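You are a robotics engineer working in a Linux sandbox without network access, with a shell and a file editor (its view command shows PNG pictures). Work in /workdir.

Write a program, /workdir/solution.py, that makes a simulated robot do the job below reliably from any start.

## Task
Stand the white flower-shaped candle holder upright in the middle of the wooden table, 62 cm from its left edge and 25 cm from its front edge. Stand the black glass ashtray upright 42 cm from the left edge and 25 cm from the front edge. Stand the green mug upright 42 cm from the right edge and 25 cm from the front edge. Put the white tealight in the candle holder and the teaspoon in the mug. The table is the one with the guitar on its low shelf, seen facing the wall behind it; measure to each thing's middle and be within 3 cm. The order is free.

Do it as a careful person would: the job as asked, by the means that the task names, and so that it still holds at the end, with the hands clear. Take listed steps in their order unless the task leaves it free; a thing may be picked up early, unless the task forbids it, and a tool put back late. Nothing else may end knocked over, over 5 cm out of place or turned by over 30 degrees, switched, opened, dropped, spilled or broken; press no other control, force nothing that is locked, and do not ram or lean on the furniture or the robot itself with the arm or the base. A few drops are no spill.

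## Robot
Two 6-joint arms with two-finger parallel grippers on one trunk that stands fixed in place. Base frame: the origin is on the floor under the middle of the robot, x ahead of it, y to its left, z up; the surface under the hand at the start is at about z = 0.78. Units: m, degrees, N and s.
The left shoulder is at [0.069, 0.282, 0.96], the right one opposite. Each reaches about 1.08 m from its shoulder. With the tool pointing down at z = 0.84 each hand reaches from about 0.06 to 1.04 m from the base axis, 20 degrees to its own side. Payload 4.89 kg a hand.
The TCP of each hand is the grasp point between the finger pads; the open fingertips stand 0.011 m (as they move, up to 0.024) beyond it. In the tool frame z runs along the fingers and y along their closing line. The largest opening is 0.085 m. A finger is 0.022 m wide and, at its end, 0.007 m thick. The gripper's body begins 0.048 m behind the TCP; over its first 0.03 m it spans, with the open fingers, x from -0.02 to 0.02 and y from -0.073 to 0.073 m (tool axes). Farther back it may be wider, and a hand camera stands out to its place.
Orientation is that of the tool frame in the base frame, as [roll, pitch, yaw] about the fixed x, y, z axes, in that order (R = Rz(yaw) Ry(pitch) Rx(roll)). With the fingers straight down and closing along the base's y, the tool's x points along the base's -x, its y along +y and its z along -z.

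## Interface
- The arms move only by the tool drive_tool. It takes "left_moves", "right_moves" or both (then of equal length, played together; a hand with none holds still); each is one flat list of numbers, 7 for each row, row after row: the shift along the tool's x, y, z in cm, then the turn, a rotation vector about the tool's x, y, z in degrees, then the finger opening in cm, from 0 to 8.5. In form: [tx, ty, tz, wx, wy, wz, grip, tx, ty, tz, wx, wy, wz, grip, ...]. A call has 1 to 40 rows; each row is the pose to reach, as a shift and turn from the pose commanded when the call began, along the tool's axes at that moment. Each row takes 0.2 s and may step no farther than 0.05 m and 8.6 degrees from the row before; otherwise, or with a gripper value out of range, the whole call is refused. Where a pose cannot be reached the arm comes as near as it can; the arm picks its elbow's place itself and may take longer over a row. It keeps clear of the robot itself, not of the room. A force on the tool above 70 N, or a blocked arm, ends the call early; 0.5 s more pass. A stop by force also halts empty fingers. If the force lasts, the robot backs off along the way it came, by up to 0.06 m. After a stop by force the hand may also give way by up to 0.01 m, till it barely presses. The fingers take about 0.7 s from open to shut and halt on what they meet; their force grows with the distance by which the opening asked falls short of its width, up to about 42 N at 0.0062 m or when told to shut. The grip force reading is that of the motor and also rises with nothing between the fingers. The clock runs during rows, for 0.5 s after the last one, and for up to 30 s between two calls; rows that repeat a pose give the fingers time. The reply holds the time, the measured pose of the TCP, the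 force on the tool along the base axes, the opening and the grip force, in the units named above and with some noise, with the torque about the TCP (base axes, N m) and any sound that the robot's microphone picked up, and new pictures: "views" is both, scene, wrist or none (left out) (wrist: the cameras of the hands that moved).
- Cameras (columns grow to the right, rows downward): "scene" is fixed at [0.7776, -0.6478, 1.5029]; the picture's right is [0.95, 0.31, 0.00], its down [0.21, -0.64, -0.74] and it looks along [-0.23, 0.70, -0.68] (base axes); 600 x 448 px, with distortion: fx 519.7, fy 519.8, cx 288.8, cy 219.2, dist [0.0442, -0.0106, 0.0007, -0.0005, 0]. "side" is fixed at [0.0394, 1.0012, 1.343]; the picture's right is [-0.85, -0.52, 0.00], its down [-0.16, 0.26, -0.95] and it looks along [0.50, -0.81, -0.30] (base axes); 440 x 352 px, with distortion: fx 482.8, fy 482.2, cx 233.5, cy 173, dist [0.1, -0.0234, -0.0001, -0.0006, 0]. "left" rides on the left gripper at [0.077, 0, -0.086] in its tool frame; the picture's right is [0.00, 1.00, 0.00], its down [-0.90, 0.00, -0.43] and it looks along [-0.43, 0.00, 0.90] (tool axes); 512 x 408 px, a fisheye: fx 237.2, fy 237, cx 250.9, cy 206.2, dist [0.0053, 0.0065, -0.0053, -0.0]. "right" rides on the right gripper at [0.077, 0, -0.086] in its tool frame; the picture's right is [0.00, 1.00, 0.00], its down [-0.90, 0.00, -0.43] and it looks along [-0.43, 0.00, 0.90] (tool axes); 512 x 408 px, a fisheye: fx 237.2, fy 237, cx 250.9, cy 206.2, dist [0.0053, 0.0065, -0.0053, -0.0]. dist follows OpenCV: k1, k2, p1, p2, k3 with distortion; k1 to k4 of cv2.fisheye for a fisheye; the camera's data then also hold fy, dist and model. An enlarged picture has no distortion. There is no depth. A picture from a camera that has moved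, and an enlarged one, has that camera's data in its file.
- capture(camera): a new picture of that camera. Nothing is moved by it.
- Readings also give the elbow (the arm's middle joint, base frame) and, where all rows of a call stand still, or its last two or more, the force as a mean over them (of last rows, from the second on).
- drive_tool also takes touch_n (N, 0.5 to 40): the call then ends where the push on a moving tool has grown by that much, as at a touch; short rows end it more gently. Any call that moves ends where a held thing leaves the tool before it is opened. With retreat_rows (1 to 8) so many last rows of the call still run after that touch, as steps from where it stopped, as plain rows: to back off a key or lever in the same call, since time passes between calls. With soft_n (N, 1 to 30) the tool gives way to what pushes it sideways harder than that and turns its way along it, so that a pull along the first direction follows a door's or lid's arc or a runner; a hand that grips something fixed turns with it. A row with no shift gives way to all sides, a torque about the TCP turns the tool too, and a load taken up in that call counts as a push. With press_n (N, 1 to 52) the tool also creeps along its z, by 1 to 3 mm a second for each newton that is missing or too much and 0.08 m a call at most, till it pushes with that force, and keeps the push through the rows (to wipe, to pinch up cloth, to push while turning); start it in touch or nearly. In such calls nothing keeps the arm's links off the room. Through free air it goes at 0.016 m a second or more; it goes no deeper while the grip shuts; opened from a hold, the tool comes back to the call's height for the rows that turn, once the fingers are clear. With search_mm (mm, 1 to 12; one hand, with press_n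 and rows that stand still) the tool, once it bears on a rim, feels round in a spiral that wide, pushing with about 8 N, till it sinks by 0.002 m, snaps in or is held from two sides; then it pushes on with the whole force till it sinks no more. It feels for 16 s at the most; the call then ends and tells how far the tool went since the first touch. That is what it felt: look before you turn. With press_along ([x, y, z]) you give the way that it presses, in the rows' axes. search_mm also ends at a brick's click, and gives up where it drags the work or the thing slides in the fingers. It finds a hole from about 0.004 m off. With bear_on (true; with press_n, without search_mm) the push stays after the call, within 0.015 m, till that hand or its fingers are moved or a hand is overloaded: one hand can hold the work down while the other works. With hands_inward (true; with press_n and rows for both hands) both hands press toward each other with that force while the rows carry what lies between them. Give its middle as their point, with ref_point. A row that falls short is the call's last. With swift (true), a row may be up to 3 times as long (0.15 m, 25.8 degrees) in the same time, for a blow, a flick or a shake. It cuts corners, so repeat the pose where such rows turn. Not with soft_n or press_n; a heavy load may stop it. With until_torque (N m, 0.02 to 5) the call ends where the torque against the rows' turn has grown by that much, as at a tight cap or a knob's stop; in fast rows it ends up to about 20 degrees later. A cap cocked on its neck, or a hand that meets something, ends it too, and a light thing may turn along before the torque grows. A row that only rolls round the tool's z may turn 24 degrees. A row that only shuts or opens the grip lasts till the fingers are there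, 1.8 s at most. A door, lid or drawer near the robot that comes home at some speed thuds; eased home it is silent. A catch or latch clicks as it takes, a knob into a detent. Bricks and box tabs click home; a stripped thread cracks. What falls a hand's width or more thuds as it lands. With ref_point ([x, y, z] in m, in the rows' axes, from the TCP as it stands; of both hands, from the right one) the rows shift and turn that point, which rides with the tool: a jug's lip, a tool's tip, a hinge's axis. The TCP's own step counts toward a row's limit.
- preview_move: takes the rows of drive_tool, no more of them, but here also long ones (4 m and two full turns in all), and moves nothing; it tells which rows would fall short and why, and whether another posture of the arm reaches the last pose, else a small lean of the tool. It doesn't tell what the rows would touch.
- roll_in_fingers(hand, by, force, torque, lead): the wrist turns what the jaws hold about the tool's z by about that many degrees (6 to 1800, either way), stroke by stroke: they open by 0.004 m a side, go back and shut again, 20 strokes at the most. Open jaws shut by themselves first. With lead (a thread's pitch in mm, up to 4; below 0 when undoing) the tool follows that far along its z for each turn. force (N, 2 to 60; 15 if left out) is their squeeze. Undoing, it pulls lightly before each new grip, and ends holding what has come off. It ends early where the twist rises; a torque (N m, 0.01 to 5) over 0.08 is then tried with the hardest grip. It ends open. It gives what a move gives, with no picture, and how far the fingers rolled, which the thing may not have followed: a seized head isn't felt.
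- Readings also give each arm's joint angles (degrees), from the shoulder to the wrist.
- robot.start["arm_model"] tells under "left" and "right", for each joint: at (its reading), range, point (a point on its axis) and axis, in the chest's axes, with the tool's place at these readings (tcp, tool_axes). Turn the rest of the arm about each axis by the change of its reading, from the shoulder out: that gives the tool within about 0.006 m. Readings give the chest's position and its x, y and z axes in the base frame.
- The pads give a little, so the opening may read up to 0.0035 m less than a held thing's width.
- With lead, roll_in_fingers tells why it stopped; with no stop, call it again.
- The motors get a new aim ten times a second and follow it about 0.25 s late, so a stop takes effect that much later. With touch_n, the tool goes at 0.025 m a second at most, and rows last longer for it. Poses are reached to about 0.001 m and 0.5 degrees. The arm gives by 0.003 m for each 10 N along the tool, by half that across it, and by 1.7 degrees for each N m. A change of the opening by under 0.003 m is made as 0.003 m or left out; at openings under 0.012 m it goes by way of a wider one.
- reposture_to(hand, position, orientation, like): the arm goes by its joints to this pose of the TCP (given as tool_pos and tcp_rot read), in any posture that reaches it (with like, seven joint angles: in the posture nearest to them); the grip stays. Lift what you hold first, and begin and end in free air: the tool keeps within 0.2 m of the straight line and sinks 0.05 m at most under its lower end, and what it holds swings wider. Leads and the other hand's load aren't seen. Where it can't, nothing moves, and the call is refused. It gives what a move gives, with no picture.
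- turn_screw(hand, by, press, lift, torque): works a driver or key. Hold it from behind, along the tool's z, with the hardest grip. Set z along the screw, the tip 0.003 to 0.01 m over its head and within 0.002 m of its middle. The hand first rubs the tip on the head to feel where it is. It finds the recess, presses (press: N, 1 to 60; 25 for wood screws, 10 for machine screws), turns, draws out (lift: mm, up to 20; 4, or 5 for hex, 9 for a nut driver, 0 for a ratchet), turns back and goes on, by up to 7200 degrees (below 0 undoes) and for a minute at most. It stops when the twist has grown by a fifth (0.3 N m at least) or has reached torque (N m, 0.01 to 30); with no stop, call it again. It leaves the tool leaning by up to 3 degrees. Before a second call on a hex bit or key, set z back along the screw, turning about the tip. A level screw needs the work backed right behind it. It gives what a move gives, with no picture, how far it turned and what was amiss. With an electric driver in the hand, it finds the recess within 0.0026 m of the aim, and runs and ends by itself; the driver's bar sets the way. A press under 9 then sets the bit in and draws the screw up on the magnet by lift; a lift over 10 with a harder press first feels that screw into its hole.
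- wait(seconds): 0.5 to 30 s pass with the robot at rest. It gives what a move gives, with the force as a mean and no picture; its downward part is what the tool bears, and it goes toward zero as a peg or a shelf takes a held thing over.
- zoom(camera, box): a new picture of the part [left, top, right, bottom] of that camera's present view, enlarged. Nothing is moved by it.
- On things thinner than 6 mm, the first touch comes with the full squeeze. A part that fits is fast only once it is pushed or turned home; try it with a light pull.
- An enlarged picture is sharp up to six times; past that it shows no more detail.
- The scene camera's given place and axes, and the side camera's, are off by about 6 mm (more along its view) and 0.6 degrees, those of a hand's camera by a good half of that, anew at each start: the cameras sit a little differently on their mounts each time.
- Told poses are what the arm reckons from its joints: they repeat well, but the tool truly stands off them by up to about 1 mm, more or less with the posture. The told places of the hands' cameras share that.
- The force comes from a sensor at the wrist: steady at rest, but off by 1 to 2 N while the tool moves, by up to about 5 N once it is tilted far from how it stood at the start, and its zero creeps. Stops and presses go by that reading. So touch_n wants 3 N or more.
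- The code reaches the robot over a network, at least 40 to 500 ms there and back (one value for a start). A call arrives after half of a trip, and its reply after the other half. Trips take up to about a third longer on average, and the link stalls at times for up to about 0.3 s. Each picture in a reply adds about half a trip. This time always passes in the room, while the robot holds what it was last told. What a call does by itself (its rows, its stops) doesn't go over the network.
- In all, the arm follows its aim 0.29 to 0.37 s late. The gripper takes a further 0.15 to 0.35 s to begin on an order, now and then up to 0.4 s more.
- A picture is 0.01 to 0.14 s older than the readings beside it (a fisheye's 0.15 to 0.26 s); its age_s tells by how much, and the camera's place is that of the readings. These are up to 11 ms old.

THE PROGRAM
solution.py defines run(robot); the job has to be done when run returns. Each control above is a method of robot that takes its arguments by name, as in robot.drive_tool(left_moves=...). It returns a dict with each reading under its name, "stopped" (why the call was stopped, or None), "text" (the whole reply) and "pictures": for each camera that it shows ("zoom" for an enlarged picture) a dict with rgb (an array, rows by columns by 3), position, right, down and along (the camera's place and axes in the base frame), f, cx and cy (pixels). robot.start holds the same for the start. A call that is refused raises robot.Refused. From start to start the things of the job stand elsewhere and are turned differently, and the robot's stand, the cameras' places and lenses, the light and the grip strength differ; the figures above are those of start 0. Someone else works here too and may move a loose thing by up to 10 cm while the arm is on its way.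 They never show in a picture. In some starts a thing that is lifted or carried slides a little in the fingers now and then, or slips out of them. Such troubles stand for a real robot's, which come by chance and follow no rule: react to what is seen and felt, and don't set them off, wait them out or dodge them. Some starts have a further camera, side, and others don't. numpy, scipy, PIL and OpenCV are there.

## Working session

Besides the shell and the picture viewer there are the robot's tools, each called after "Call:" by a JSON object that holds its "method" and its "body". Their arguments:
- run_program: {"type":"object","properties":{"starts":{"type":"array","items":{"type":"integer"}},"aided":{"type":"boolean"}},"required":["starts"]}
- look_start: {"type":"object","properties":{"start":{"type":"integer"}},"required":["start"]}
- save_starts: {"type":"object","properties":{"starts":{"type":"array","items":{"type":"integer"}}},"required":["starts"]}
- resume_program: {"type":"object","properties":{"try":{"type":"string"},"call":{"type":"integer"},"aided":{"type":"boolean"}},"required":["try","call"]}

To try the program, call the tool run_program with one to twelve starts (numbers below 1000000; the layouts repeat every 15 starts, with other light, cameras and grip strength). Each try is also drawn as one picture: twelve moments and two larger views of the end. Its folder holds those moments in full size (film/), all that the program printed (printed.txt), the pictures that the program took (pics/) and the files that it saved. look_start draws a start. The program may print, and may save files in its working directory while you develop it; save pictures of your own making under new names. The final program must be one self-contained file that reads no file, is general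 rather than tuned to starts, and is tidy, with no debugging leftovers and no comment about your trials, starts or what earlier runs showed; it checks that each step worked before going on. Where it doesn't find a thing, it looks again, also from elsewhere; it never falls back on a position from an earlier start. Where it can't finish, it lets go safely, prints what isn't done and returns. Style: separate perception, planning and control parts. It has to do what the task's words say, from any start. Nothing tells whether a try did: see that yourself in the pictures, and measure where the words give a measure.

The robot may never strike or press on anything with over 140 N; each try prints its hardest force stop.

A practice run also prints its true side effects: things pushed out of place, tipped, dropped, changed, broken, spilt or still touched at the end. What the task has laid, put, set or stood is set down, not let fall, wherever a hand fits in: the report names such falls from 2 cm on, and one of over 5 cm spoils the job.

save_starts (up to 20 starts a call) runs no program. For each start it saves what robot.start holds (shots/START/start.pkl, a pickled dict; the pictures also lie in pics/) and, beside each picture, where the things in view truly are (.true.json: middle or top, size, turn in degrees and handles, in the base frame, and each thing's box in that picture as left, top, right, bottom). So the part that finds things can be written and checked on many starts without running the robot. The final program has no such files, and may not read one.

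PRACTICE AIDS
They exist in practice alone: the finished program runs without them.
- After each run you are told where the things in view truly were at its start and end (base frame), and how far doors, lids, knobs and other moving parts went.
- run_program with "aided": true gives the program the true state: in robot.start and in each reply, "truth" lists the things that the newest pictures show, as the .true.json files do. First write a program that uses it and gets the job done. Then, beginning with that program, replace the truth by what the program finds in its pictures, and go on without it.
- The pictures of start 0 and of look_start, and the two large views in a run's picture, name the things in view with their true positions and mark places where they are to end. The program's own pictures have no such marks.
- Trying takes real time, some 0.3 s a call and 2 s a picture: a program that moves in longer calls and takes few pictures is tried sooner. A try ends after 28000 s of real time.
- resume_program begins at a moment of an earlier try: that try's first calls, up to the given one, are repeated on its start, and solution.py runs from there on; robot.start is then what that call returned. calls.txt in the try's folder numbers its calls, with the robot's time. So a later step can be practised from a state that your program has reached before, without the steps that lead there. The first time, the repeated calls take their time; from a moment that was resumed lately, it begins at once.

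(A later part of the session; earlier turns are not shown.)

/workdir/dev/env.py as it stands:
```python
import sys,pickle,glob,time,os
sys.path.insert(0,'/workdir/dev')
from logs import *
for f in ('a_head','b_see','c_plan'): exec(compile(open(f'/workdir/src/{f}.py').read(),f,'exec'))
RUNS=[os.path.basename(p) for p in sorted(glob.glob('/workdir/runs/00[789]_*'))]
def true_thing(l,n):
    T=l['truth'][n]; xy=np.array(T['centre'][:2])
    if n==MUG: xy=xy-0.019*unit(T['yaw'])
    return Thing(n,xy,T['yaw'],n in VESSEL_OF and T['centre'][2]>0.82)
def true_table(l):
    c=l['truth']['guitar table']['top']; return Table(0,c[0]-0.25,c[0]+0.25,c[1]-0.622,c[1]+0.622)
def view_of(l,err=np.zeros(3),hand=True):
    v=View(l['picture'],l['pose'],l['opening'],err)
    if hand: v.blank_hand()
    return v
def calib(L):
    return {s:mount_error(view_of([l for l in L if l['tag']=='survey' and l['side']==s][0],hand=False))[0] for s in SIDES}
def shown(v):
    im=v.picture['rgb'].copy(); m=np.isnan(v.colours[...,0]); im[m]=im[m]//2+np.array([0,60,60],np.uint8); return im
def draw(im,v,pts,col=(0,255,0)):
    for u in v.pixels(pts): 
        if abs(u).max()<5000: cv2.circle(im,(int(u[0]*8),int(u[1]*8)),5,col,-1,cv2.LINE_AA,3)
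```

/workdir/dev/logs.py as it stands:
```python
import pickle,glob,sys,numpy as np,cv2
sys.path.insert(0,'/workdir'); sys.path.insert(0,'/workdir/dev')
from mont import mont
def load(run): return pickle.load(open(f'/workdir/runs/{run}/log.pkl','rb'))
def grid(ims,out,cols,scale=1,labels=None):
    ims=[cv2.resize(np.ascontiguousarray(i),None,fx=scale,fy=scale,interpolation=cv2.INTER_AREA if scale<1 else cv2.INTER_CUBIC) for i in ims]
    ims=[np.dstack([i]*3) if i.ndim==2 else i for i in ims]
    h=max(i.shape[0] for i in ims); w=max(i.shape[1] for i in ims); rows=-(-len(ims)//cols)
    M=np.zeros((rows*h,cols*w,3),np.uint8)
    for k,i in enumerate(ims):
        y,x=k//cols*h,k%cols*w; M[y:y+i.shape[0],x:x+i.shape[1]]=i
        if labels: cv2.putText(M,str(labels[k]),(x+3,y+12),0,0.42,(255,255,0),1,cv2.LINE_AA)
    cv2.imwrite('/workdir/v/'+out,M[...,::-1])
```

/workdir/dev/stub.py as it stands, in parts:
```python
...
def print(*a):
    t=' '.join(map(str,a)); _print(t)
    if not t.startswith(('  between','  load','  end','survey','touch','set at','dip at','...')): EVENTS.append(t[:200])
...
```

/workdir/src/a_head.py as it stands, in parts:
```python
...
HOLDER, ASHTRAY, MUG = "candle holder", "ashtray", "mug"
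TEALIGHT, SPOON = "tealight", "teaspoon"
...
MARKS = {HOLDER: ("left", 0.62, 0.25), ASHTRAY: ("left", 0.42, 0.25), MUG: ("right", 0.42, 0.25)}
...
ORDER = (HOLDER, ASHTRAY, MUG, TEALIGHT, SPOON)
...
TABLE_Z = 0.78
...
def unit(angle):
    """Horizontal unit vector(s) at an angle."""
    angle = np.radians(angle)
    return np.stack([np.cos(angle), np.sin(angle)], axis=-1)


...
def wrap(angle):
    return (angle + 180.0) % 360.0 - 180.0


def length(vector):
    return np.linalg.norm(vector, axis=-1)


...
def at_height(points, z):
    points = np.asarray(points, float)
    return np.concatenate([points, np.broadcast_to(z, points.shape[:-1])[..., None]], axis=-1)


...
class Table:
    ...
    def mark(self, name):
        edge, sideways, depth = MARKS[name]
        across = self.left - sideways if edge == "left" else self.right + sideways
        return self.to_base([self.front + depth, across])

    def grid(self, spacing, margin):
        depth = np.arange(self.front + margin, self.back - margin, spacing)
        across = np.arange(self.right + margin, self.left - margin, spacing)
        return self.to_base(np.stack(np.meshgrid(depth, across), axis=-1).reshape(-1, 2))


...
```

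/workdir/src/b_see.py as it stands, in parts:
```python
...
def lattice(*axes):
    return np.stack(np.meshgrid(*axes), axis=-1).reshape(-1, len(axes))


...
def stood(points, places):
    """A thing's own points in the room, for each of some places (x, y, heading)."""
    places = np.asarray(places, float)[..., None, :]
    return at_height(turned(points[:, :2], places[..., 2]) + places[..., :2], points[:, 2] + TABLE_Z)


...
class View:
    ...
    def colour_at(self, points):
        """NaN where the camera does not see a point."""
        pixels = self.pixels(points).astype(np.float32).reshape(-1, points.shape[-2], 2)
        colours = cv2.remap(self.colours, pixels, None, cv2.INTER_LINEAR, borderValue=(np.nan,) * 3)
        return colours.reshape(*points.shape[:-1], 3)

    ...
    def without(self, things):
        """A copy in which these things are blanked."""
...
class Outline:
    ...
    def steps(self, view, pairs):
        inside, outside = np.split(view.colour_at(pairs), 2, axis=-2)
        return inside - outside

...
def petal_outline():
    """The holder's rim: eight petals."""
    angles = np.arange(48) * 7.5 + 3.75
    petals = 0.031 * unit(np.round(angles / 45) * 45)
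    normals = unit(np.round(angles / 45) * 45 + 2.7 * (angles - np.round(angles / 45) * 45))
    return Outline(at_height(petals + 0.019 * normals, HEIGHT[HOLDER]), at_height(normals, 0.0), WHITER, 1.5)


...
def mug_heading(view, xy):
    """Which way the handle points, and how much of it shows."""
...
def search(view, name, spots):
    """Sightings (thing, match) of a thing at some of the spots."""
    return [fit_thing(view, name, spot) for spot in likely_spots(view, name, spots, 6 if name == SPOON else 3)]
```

View /workdir/v/s2.png

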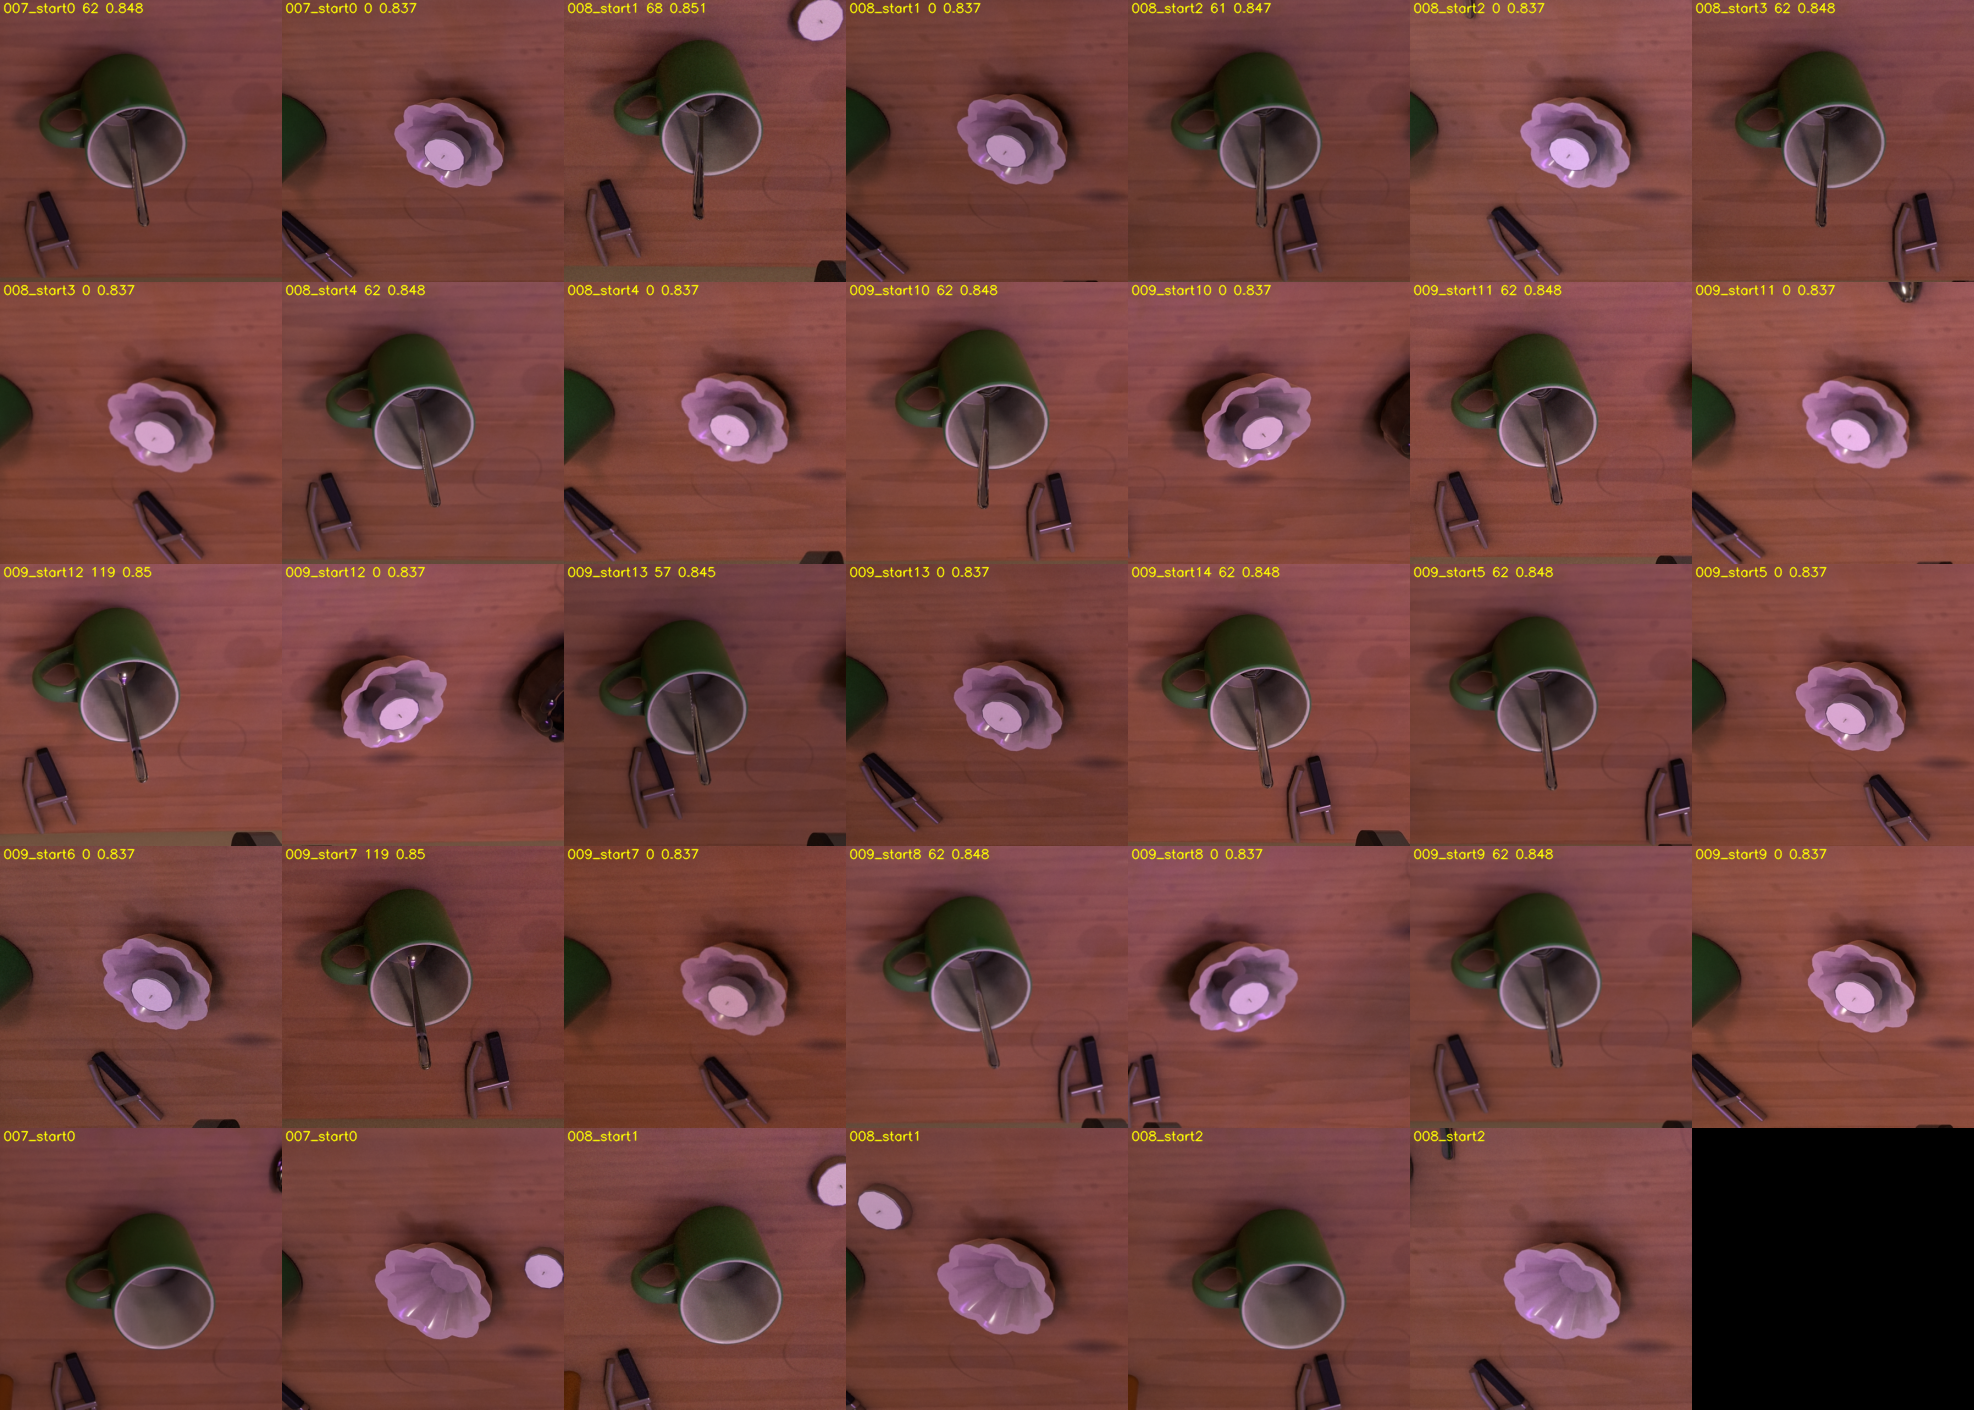

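```bash
cd /workdir && cat > dev/e8.py <<'E'
exec(open('/workdir/dev/env.py').read())
TABLE_DEPTH,TABLE_WIDTH=0.50,1.24
class TableOutline(Outline):
    def __init__(self):
        points, normals = [], []
        for way,out,span in ((0,TABLE_DEPTH,TABLE_WIDTH),(90,TABLE_WIDTH,TABLE_DEPTH),(180,TABLE_DEPTH,TABLE_WIDTH),(270,TABLE_WIDTH,TABLE_DEPTH)):
            points.append(out/2*unit(way)+np.linspace(-0.47,0.47,20)[:,None]*span*unit(way+90))
            normals.append(np.tile(unit(way),(20,1)))
        super().__init__(at_height(np.vstack(points),0.0),at_height(np.vstack(normals),0.0))
    def match(self,view,pairs):
        return np.nansum(np.tanh(np.abs(self.steps(view,pairs))@[4.0,2.0,2.0]),axis=-1)/len(self.points)
def find_table(views):
    outline=TableOutline()
    best=np.array([0.8,0.0,0.0])
    for step,count in ((0.025,10),(0.01,3),(0.004,3),(0.002,2)):
        moves=np.arange(-count,count+1)*step
        trials=best+lattice(moves,moves,moves*50)
        pairs=stood(outline.pairs(max(step,0.004)),trials)
        matches=sum(outline.match(view,pairs) for view in views)
        w=np.exp((matches-matches.max())*80)
        best=w@trials/w.sum() if step<0.005 else trials[matches.argmax()]
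    return best,matches.max()
E=[]
for r in RUNS:
    L=load(r); C=calib(L); S=[l for l in L if l['tag']=='survey']
    for a,b in list(zip(S[::2],S[1::2]))[::3]:
        t=time.time(); p,m=find_table([view_of(l,C[l['side']]) for l in (a,b)]); c=a['truth']['guitar table']['top']
        E.append([*(p[:2]-c[:2])*1000,p[2],m]); print(r,np.round(E[-1],2),round(time.time()-t,1))
print(np.mean(E,0),np.std(E,0))
E
python3 dev/e8.py
```

```text
007_start0 [-2.68 -1.11 -0.31  0.92] 0.3
007_start0 [-3.03 -1.15 -0.24  0.92] 0.2
008_start1 [-3.    2.29 -0.12  0.95] 0.2
008_start1 [-3.68  2.79 -0.15  0.93] 0.2
008_start1 [-2.62  2.18 -0.17  0.94] 0.2
008_start2 [-1.38  2.3  -0.13  0.94] 0.2
008_start2 [-1.74  2.02 -0.17  0.94] 0.2
008_start3 [-0.75 -3.67  0.22  0.84] 0.2
008_start3 [-0.28 -0.51  0.13  0.89] 0.2
008_start3 [-0.15 -2.18  0.06  0.88] 0.3
008_start4 [-4.03  2.02 -0.11  0.88] 0.2
008_start4 [-4.01  2.1  -0.1   0.85] 0.2
009_start10 [-5.12 -1.47 -0.01  0.95] 0.2
009_start10 [-5.11 -1.33 -0.06  0.96] 0.2
009_start11 [-2.89 -3.64  0.07  0.93] 0.2
009_start11 [-2.31 -3.64  0.1   0.89] 0.2
009_start11 [-2.59 -3.69  0.13  0.92] 0.2
009_start12 [-3.31 -4.67  0.02  0.87] 0.2
009_start12 [-3.2  -4.93  0.03  0.86] 0.2
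009_start12 [-3.35 -4.44 -0.02  0.87] 0.2
009_start13 [-1.48 -4.51 -0.27  0.92] 0.2
009_start13 [-0.98 -4.07 -0.28  0.93] 0.2
009_start14 [-0.15 -2.16 -0.21  1.  ] 0.2
009_start14 [-0.22 -2.23 -0.29  1.02] 0.2
009_start5 [-2.56 -2.84 -0.13  0.99] 0.2
009_start5 [-2.59 -3.03 -0.22  1.  ] 0.2
009_start5 [-2.73 -2.58 -0.03  1.01] 0.2
009_start5 [-2.77 -3.01 -0.09  0.97] 0.2
009_start6 [-2.37 -1.6  -0.11  0.92] 0.2
009_start6 [-1.98 -1.19 -0.11  0.93] 0.2
009_start7 [-2.74 -0.06 -0.27  0.98] 0.2
009_start7 [-2.7  -0.1  -0.14  0.96] 0.2
009_start7 [-2.43 -0.23 -0.22  0.96] 0.2
009_start8 [-3.42  1.38 -0.01  0.87] 0.2
009_start8 [-3.78  1.45  0.01  0.87] 0.2
009_start8 [-3.32  1.55 -0.02  0.88] 0.2
009_start9 [-1.92  4.95 -0.28  0.89] 0.2
009_start9 [-1.95  4.32 -0.3   0.91] 0.2
[-2.50778135 -0.9125595  -0.10112369  0.92430141] [1.21469694 2.65584805 0.13576105 0.04658777]
```

```bash
cd /workdir && cat > dev/tsurvey.py <<'E'
exec(open('/workdir/dev/env.py').read())
from collections import defaultdict
R=defaultdict(list)
for r in RUNS:
    L=load(r); C=calib(L); S=[l for l in L if l['tag']=='survey']
    for k,(a,b) in enumerate(zip(S[::2],S[1::2])):
        views=[view_of(l,C[l['side']]) for l in (a,b)]; tab=true_table(a); spots=tab.grid(0.008,0.0); t=time.time()
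        for n in (MUG,ASHTRAY,HOLDER,TEALIGHT,SPOON):
            T=true_thing(b,n); sights=[]
            for v in views:
                near=spots[length(spots-v.position[:2])<np.min([length(spots-u.position[:2]) for u in views],0)+0.10]
                sights+=[(s,m,v) for s,m in search(v,n,near)]
            sights.sort(key=lambda s:-s[1])
            good=[s for s in sights if length(s[0].xy-T.xy)<0.03]; false=[s for s in sights if length(s[0].xy-T.xy)>=0.03]
            fm=false[0][1] if false else 0
            if T.inside: R[n,'in'].append([0,0,0,sights[0][1] if sights else 0,0]); continue
            if not good: print('MISSED',r,k,n,T); continue
            s,m,v=good[0]; hd=0
            if n==MUG: s.heading,sh=mug_heading(v,s.xy)
            if n in (MUG,SPOON): hd=wrap(s.heading-T.heading)
            d=(s.xy-T.xy)*1000
            R[n,'out'].append([*d,m,fm,hd])
            if length(d)>10 or m-fm<0.12 or abs(hd)>20: print(r,k,n,np.round(d),round(m,2),round(fm,2),np.round(false[0][0].xy-a['truth']['guitar table']['top'][:2],2) if false else '',round(hd))
            views=[v.without([s]) for v in views]
print(time.time()-t)
for k in sorted(R):
    a=np.array(R[k]); print(*k,len(a),'mean',np.round(a[:,:2].mean(0),1),'sd',np.round(a[:,:2].std(0),1),'max',round(length(a[:,:2]).max(),1),'match',np.round([a[:,2].min(),np.median(a[:,2])],2),'false',np.round([np.median(a[:,3]),a[:,3].max()],2),'hd',round(abs(a[:,4]).max(),1))
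E
python3 dev/tsurvey.py
```

```text
008_start2 2 teaspoon [ 2. -6.] 0.61 0.51 [ 0.13 -0.13] 0
008_start2 3 teaspoon [-2. -3.] 0.59 0.48 [ 0.17 -0.12] -5
008_start2 4 teaspoon [ 0. -4.] 0.62 0.53 [ 0.13 -0.13] -1
008_start3 0 mug [-1. -5.] 0.87 0.32 [-0.15  0.02] 90
008_start3 0 teaspoon [ 1. -2.] 0.57 0.57 [ 0.18 -0.06] 1
008_start3 1 teaspoon [-1. -1.] 0.56 0.53 [ 0.18 -0.06] 1
008_start4 0 teaspoon [-3. -1.] 0.61 0.53 [ 0.17 -0.24] 1
009_start10 0 mug [-3.  0.] 0.87 0.35 [-0.18  0.48] 90
009_start10 0 teaspoon [15. -5.] 0.36 0.49 [ 0.17 -0.09] 3
009_start10 1 teaspoon [-5.  0.] 0.43 0.54 [ 0.12 -0.11] 1
009_start11 0 teaspoon [-5. -8.] 0.68 0.6 [-0.12  0.68] 4
009_start11 1 teaspoon [-2. -1.] 0.67 0.57 [-0.13  0.68] -1
009_start11 2 teaspoon [-6. -8.] 0.71 0.52 [ 0.17 -0.24] 3
009_start11 4 teaspoon [-6. -9.] 0.74 0.49 [ 0.17 -0.24] 3
009_start12 0 candle holder [-8. -9.] 0.99 0.57 [-0.11  0.63] 0
009_start12 0 teaspoon [-6. -5.] 0.6 0.57 [-0.12  0.68] 3
009_start12 1 teaspoon [-6. -5.] 0.61 0.51 [ 0.17 -0.24] 3
009_start12 2 teaspoon [-7. -5.] 0.52 0.59 [-0.12  0.68] -2
009_start12 4 candle holder [-7. -8.] 0.99 0.54 [-0.1   0.63] 0
009_start13 1 teaspoon [ 1. -3.] 0.64 0.52 [ 0.15 -0.2 ] 1
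009_start13 4 teaspoon [ 1. -3.] 0.63 0.56 [-0.13  0.68] 1
009_start14 0 teaspoon [ 2. -3.] 0.47 0.57 [ 0.18 -0.09] -3
009_start14 1 teaspoon [-2. -5.] 0.45 0.56 [ 0.13 -0.11] -1
009_start5 0 teaspoon [-4. -0.] 0.45 0.56 [ 0.18 -0.02] 0
009_start5 1 teaspoon [-3. -0.] 0.46 0.59 [ 0.18 -0.01] 0
009_start5 2 teaspoon [-1. -5.] 0.51 0.52 [ 0.17 -0.02] 2
009_start5 3 teaspoon [-2. -6.] 0.42 0.53 [ 0.17 -0.02] 2
009_start5 4 teaspoon [-3. -2.] 0.49 0.56 [ 0.17 -0.02] -2
009_start5 5 teaspoon [-4.  0.] 0.44 0.62 [ 0.18 -0.02] -1
009_start7 0 teaspoon [-4.  3.] 0.63 0.52 [ 0.17 -0.08] -2
009_start9 0 mug [-0.  2.] 0.87 0.34 [-0.05  0.23] 90
009_start9 0 teaspoon [ 2. -2.] 0.43 0.43 [ 0.17 -0.24] 0
009_start9 1 teaspoon [ 0. -2.] 0.43 0.44 [ 0.17 -0.24] 0
0.2928578853607178
ashtray out 97 mean [ 0.8 -0.2] sd [1.8 2.5] max 8.3 match [0.67 0.8 ] false [0.24 0.51] hd 0.0
candle holder out 97 mean [-2.1 -1.1] sd [1.6 2.4] max 12.6 match [0.93 0.99] false [0.56 0.61] hd 0.0
mug out 97 mean [-0.5 -2.6] sd [1.5 1.6] max 7.0 match [0.71 0.87] false [0.35 0.51] hd 90.0
tealight in 22 mean [0. 0.] sd [0. 0.] max 0.0 match [0. 0.] false [0.58 0.71] hd 0.0
tealight out 75 mean [-2.8 -0.7] sd [1.3 2.6] max 6.9 match [0.97 1.  ] false [0.58 0.72] hd 0.0
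teaspoon in 45 mean [0. 0.] sd [0. 0.] max 0.0 match [0. 0.] false [0.51 0.59] hd 0.0
teaspoon out 52 mean [-1.7 -2. ] sd [3.4 3.4] max 15.6 match [0.36 0.64] false [0.52 0.62] hd 5.2
```

```bash
cd /workdir && cat > dev/s3.py <<'E'
exec(open('/workdir/dev/env.py').read())
ims=[];lab=[]
for r in RUNS:
    L=load(r); C=calib(L)
    for l in L:
        if not l['tag'].startswith('survey_zoom'): continue
        n=l['tag'].split(':')[1]
        T=true_thing(l,SPOON); v=view_of(l,C[l['side']],hand=False).without([true_thing(l,o) for o in ORDER if o!=SPOON])
        spots=true_table(l).grid(0.008,0.0); spots=spots[np.isfinite(v.colour_at(at_height(spots,TABLE_Z)[None])[0,:,0])]
        if n==SPOON and not T.inside or n==MUG and length(true_thing(l,MUG).xy-true_table(l).mark(MUG))<0.03:
            S=sorted(search(v,SPOON,spots),key=lambda s:-s[1])
            if not S: print('none',r); continue
            s,m=S[0]; im=shown(v); draw(im,v,stood(SPOON_OUTLINE.points,s.place))
            d=length(s.xy-T.xy)
            ims.append(cv2.resize(im,(512,512))); lab.append(f'{r} {m:.2f} {d*1000:.0f}')
grid(ims,'s3.png',7,0.55,lab)
E
python3 dev/s3.py
```

```text
(no output)
```

View /workdir/v/s3.png

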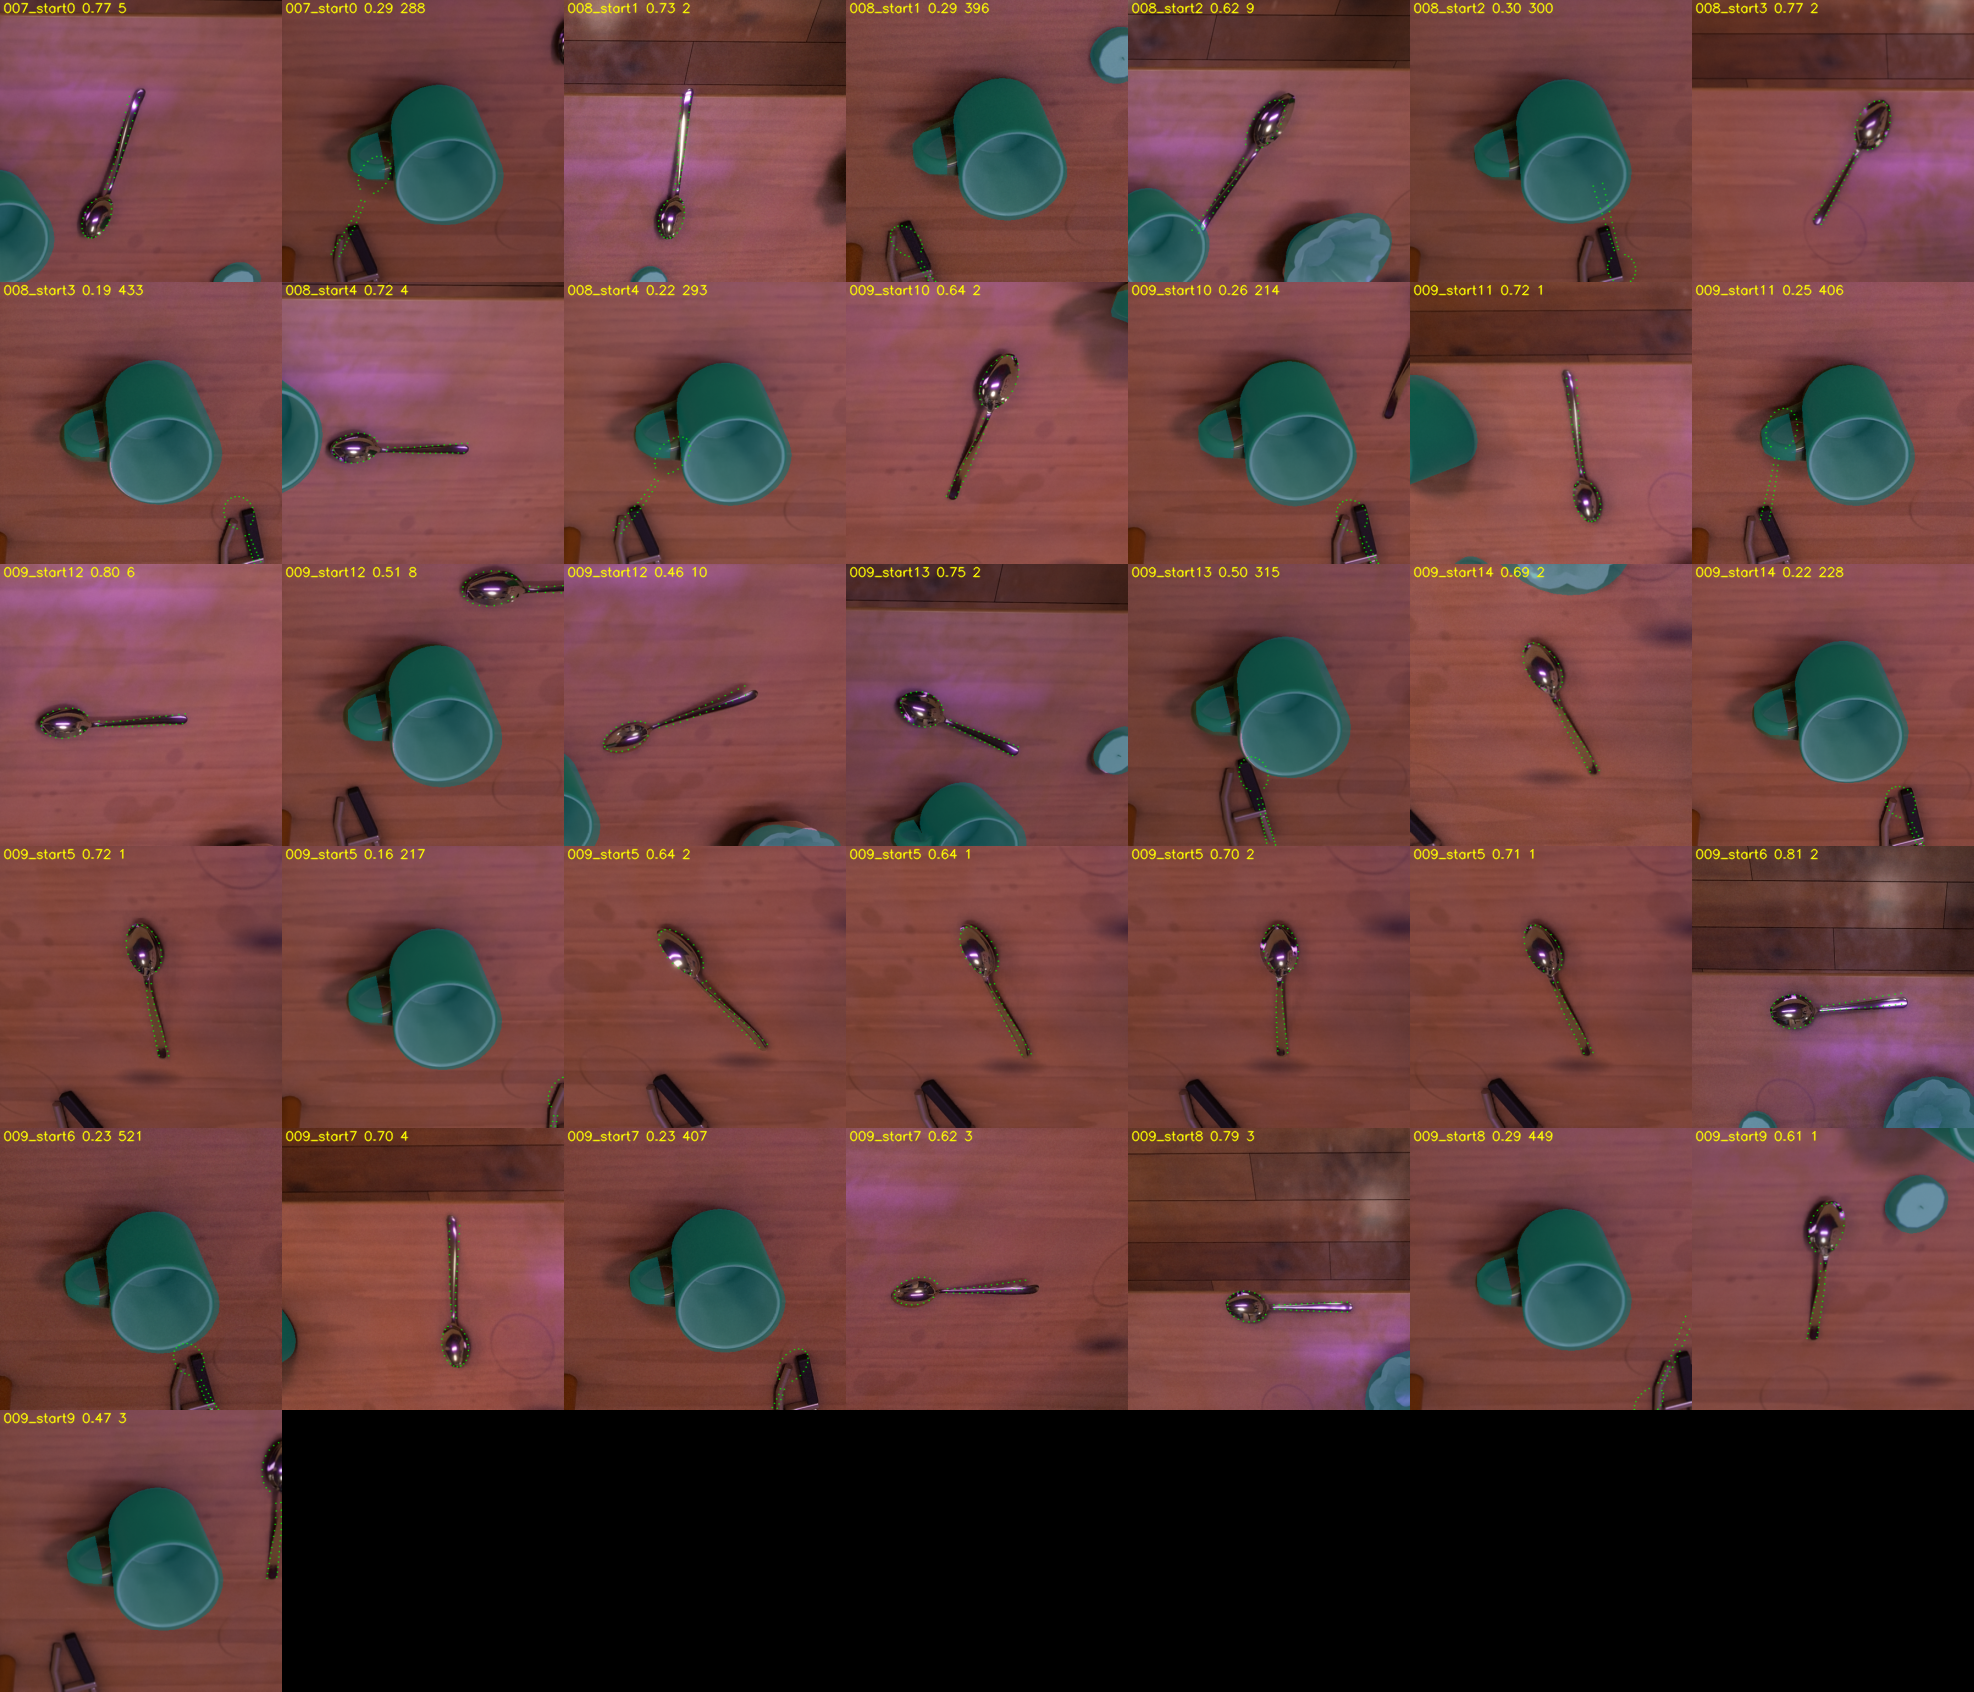

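```bash
cd /workdir && cat > dev/s4.py <<'E'
exec(open('/workdir/dev/env.py').read())
from collections import defaultdict
R=defaultdict(list)
disc=lattice(np.linspace(-1,1,17),np.linspace(-1,1,17)); disc=disc[length(disc)<1]
BOWL=at_height(disc*[0.019,0.011]+[0.048,0],0.006)
AROUND=at_height(unit(np.arange(24)*15.)*[0.032,0.024]+[0.048,0],0.0)
def sparkle(v,s):
    c=v.colour_at(stood(BOWL,s.place)[None])[0]; a=v.colour_at(stood(AROUND,s.place)[None])[0]
    if np.isnan(c).all() or np.isnan(a).all(): return 0,0,0
    m=np.nanmedian(a,0); 
    return np.nanmax(c[:,2])-m[2], np.nanmax(c[:,2])-np.nanmin(c[:,2]), np.nanmean(c[:,0])-m[0]
for r in RUNS:
    L=load(r); C=calib(L)
    for l in L:
        kind,_,n=l['tag'].partition(':')
        if kind not in('survey','survey_zoom','hover','runup'): continue
        if kind in ('hover','runup') and n!=SPOON: continue
        T=true_thing(l,SPOON); v=view_of(l,C[l['side']],hand=kind!='survey_zoom').without([true_thing(l,o) for o in ORDER if o!=SPOON])
        spots=true_table(l).grid(0.008,0.0); spots=spots[np.isfinite(v.colour_at(at_height(spots,TABLE_Z)[None])[0,:,0])]
        spots=spots[length(spots-v.position[:2])<0.48]
        if not len(spots): continue
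        for s,m in search(v,SPOON,spots):
            ok=not T.inside and length(s.xy-T.xy)<0.02 and abs(wrap(s.heading-T.heading))<20
            if not ok and not T.inside and length(s.xy-T.xy)<0.1: R[kind,'flipped'].append([m,*sparkle(v,s)]); continue
            if m>0.3: R[kind,str(ok)].append([m,*sparkle(v,s)])
import matplotlib; 
E
python3 - <<'E'
s=open('/workdir/dev/s4.py').read().replace("import matplotlib; \n","""for k in sorted(R):
    a=np.array(R[k]); print(*k,len(a)); print(np.round(np.percentile(a,[0,5,50,95,100],axis=0).T,2))
pickle.dump(dict(R),open('/tmp/s4.pkl','wb'))
""")
open('/workdir/dev/s4.py','w').write(s)
E
python3 dev/s4.py
```

```text
hover False 13
[[ 0.3   0.31  0.41  0.51  0.52]
 [-0.25 -0.17  0.12  0.39  0.58]
 [ 0.16  0.26  0.98  1.76  1.91]
 [-0.    0.    0.05  0.2   0.27]]
hover True 26
[[0.54 0.58 0.73 0.82 0.82]
 [0.71 0.76 0.87 1.1  1.13]
 [1.98 2.   2.35 2.52 2.61]
 [0.04 0.07 0.13 0.19 0.21]]
hover flipped 28
[[ 0.13  0.19  0.3   0.5   0.52]
 [-0.56 -0.13  0.34  0.67  1.15]
 [ 0.22  0.28  0.55  1.59  1.9 ]
 [-0.01 -0.    0.11  0.28  0.29]]
runup False 5
[[ 0.33  0.34  0.4   0.47  0.48]
 [-0.53 -0.53  0.1   0.13  0.14]
 [ 0.12  0.19  0.69  1.65  1.89]
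 [ 0.01  0.01  0.07  0.28  0.29]]
runup True 25
[[0.36 0.48 0.72 0.83 0.84]
 [0.93 0.93 1.   1.2  1.23]
 [1.91 2.27 2.75 3.1  3.16]
 [0.03 0.03 0.16 0.19 0.22]]
runup flipped 27
[[ 0.14  0.15  0.26  0.45  0.46]
 [-0.1  -0.07  0.38  0.84  1.43]
 [ 0.33  0.37  1.01  2.6   2.73]
 [-0.02  0.01  0.08  0.14  0.19]]
survey False 346
[[ 0.3   0.32  0.45  0.57  0.65]
 [-0.36 -0.13  0.12  0.54  0.78]
 [ 0.14  0.33  1.17  1.63  1.79]
 [-0.05 -0.02  0.06  0.29  0.42]]
survey True 135
[[0.3  0.38 0.59 0.77 0.84]
 [0.01 0.15 0.36 0.56 0.8 ]
 [0.62 1.01 1.44 1.74 1.82]
 [0.05 0.07 0.12 0.18 0.21]]
survey flipped 76
[[ 0.11  0.19  0.4   0.53  0.54]
 [-0.22 -0.06  0.24  0.6   0.84]
 [ 0.16  0.22  0.78  1.34  1.61]
 [ 0.01  0.02  0.07  0.18  0.24]]
survey_zoom False 36
[[ 0.3   0.31  0.42  0.51  0.51]
 [-0.4  -0.06  0.08  0.7   0.84]
 [ 0.1   0.43  1.48  1.73  2.36]
 [-0.01  0.03  0.12  0.48  0.52]]
survey_zoom True 55
[[0.35 0.4  0.65 0.8  0.81]
 [0.8  0.93 1.06 1.18 1.21]
 [2.09 2.12 2.4  2.62 2.69]
 [0.06 0.09 0.14 0.17 0.19]]
survey_zoom flipped 72
[[ 0.1   0.13  0.28  0.4   0.43]
 [-0.59 -0.11  0.06  1.01  1.12]
 [ 0.    0.21  1.16  2.2   2.46]
 [-0.07  0.    0.06  0.26  0.51]]
```

```bash
cd /workdir && cat > dev/s5.py <<'E'
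exec(open('/workdir/dev/env.py').read())
ims=[];lab=[]
for r in RUNS:
    L=load(r); C=calib(L)
    for l in L:
        if l['tag']!='carry:'+HOLDER: continue
        T=true_thing(l,HOLDER); spots=true_table(l).grid(0.008,0.0); spots=spots[length(spots-T.xy)<0.17]
        v=view_of(l,C[l['side']]).without([true_thing(l,o) for o in MARKS if o!=HOLDER])
        S=sorted(search(v,HOLDER,spots),key=lambda s:-s[1]); im=shown(v)
        if S:
            s,m=S[0]; draw(im,v,stood(petal_outline().points,s.place)); lab.append(f'{r} {m:.2f} {length(s.xy-T.xy)*1000:.0f}')
        else: lab.append(r)
        ims.append(im)
grid(ims,'s5.png',5,0.75,lab)
E
python3 dev/s5.py
```

```text
(no output)
```

View /workdir/v/s5.png

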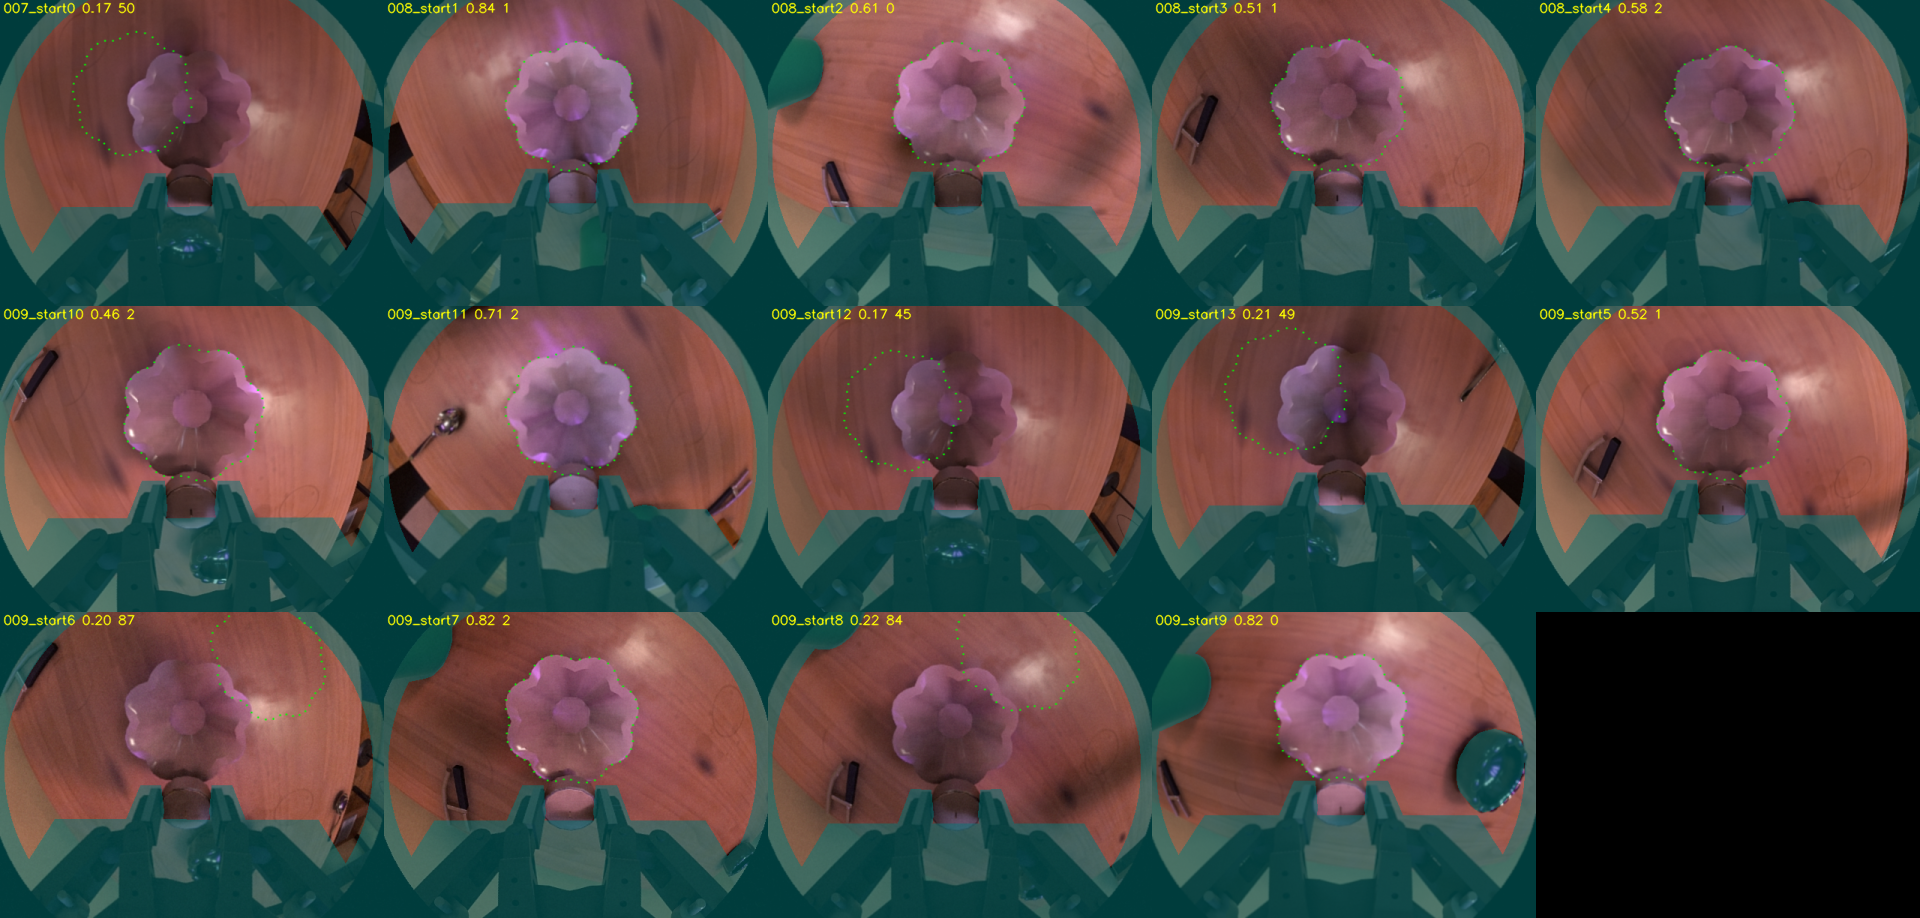

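```bash
cd /workdir && cat > dev/s6.py <<'E'
exec(open('/workdir/dev/env.py').read())
from collections import defaultdict
D=[]
for r in RUNS:
    L=load(r); C=calib(L); k=0
    for l in L:
        kind,_,n=l['tag'].partition(':')
        if kind=='survey': k+=1
        if n==HOLDER and kind in('carry','hover','runup') or kind=='survey' and k<=2 and length(true_thing(l,HOLDER).xy-l['picture']['position'][:2])<0.45:
            D.append((r,kind,l,view_of(l,C[l['side']]).without([true_thing(l,o) for o in MARKS if o!=HOLDER])))
for cue in ([3.2,2.8,2.0],[3,6,0.7],[4,8,0.5],[6,6,0.3],[2,8,0.0],[6,10,0.6]):
    WHITER[:]=cue; R=defaultdict(list)
    for r,kind,l,v in D:
        T=true_thing(l,HOLDER); spots=true_table(l).grid(0.008,0.0); spots=spots[length(spots-T.xy)<(0.17 if kind!='survey' else 0.7)]
        S=search(v,HOLDER,spots)
        g=[(m,length(s.xy-T.xy)) for s,m in S if length(s.xy-T.xy)<0.02]; f=[m for s,m in S if length(s.xy-T.xy)>=0.02]
        R[kind].append([*max(g,default=(0,0)),max(f,default=0)])
    print(cue,{k:(np.round(np.min(a,0)[0],2),np.round(np.max(a,0)[1]*1000,1),np.round(np.max(a,0)[2],2)) for k,a in R.items()})
E
python3 dev/s6.py | sed 's/np.float64//g'
```

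```text
[3.2, 2.8, 2.0] {'survey': ((0.94), (4.0), (0.58)), 'hover': ((0.97), (3.7), (0.52)), 'carry': ((0.0), (2.1), (0.22)), 'runup': ((0.96), (3.9), (0.29))}
[3, 6, 0.7] {'survey': ((0.92), (3.9), (0.62)), 'hover': ((0.97), (3.6), (0.55)), 'carry': ((0.54), (1.8), (0.36)), 'runup': ((0.97), (3.9), (0.37))}
[4, 8, 0.5] {'survey': ((0.95), (3.9), (0.65)), 'hover': ((0.98), (3.5), (0.53)), 'carry': ((0.58), (1.7), (0.42)), 'runup': ((0.97), (3.9), (0.43))}
[6, 6, 0.3] {'survey': ((0.95), (3.9), (0.64)), 'hover': ((0.96), (3.6), (0.56)), 'carry': ((0.56), (1.8), (0.38)), 'runup': ((0.96), (3.9), (0.38))}
[2, 8, 0.0] {'survey': ((0.88), (3.9), (0.63)), 'hover': ((0.96), (3.5), (0.57)), 'carry': ((0.59), (1.9), (0.4)), 'runup': ((0.95), (3.9), (0.45))}
[6, 10, 0.6] {'survey': ((0.98), (3.9), (0.68)), 'hover': ((0.98), (3.5), (0.52)), 'carry': ((0.6), (1.7), (0.46)), 'runup': ((0.97), (3.9), (0.48))}
```

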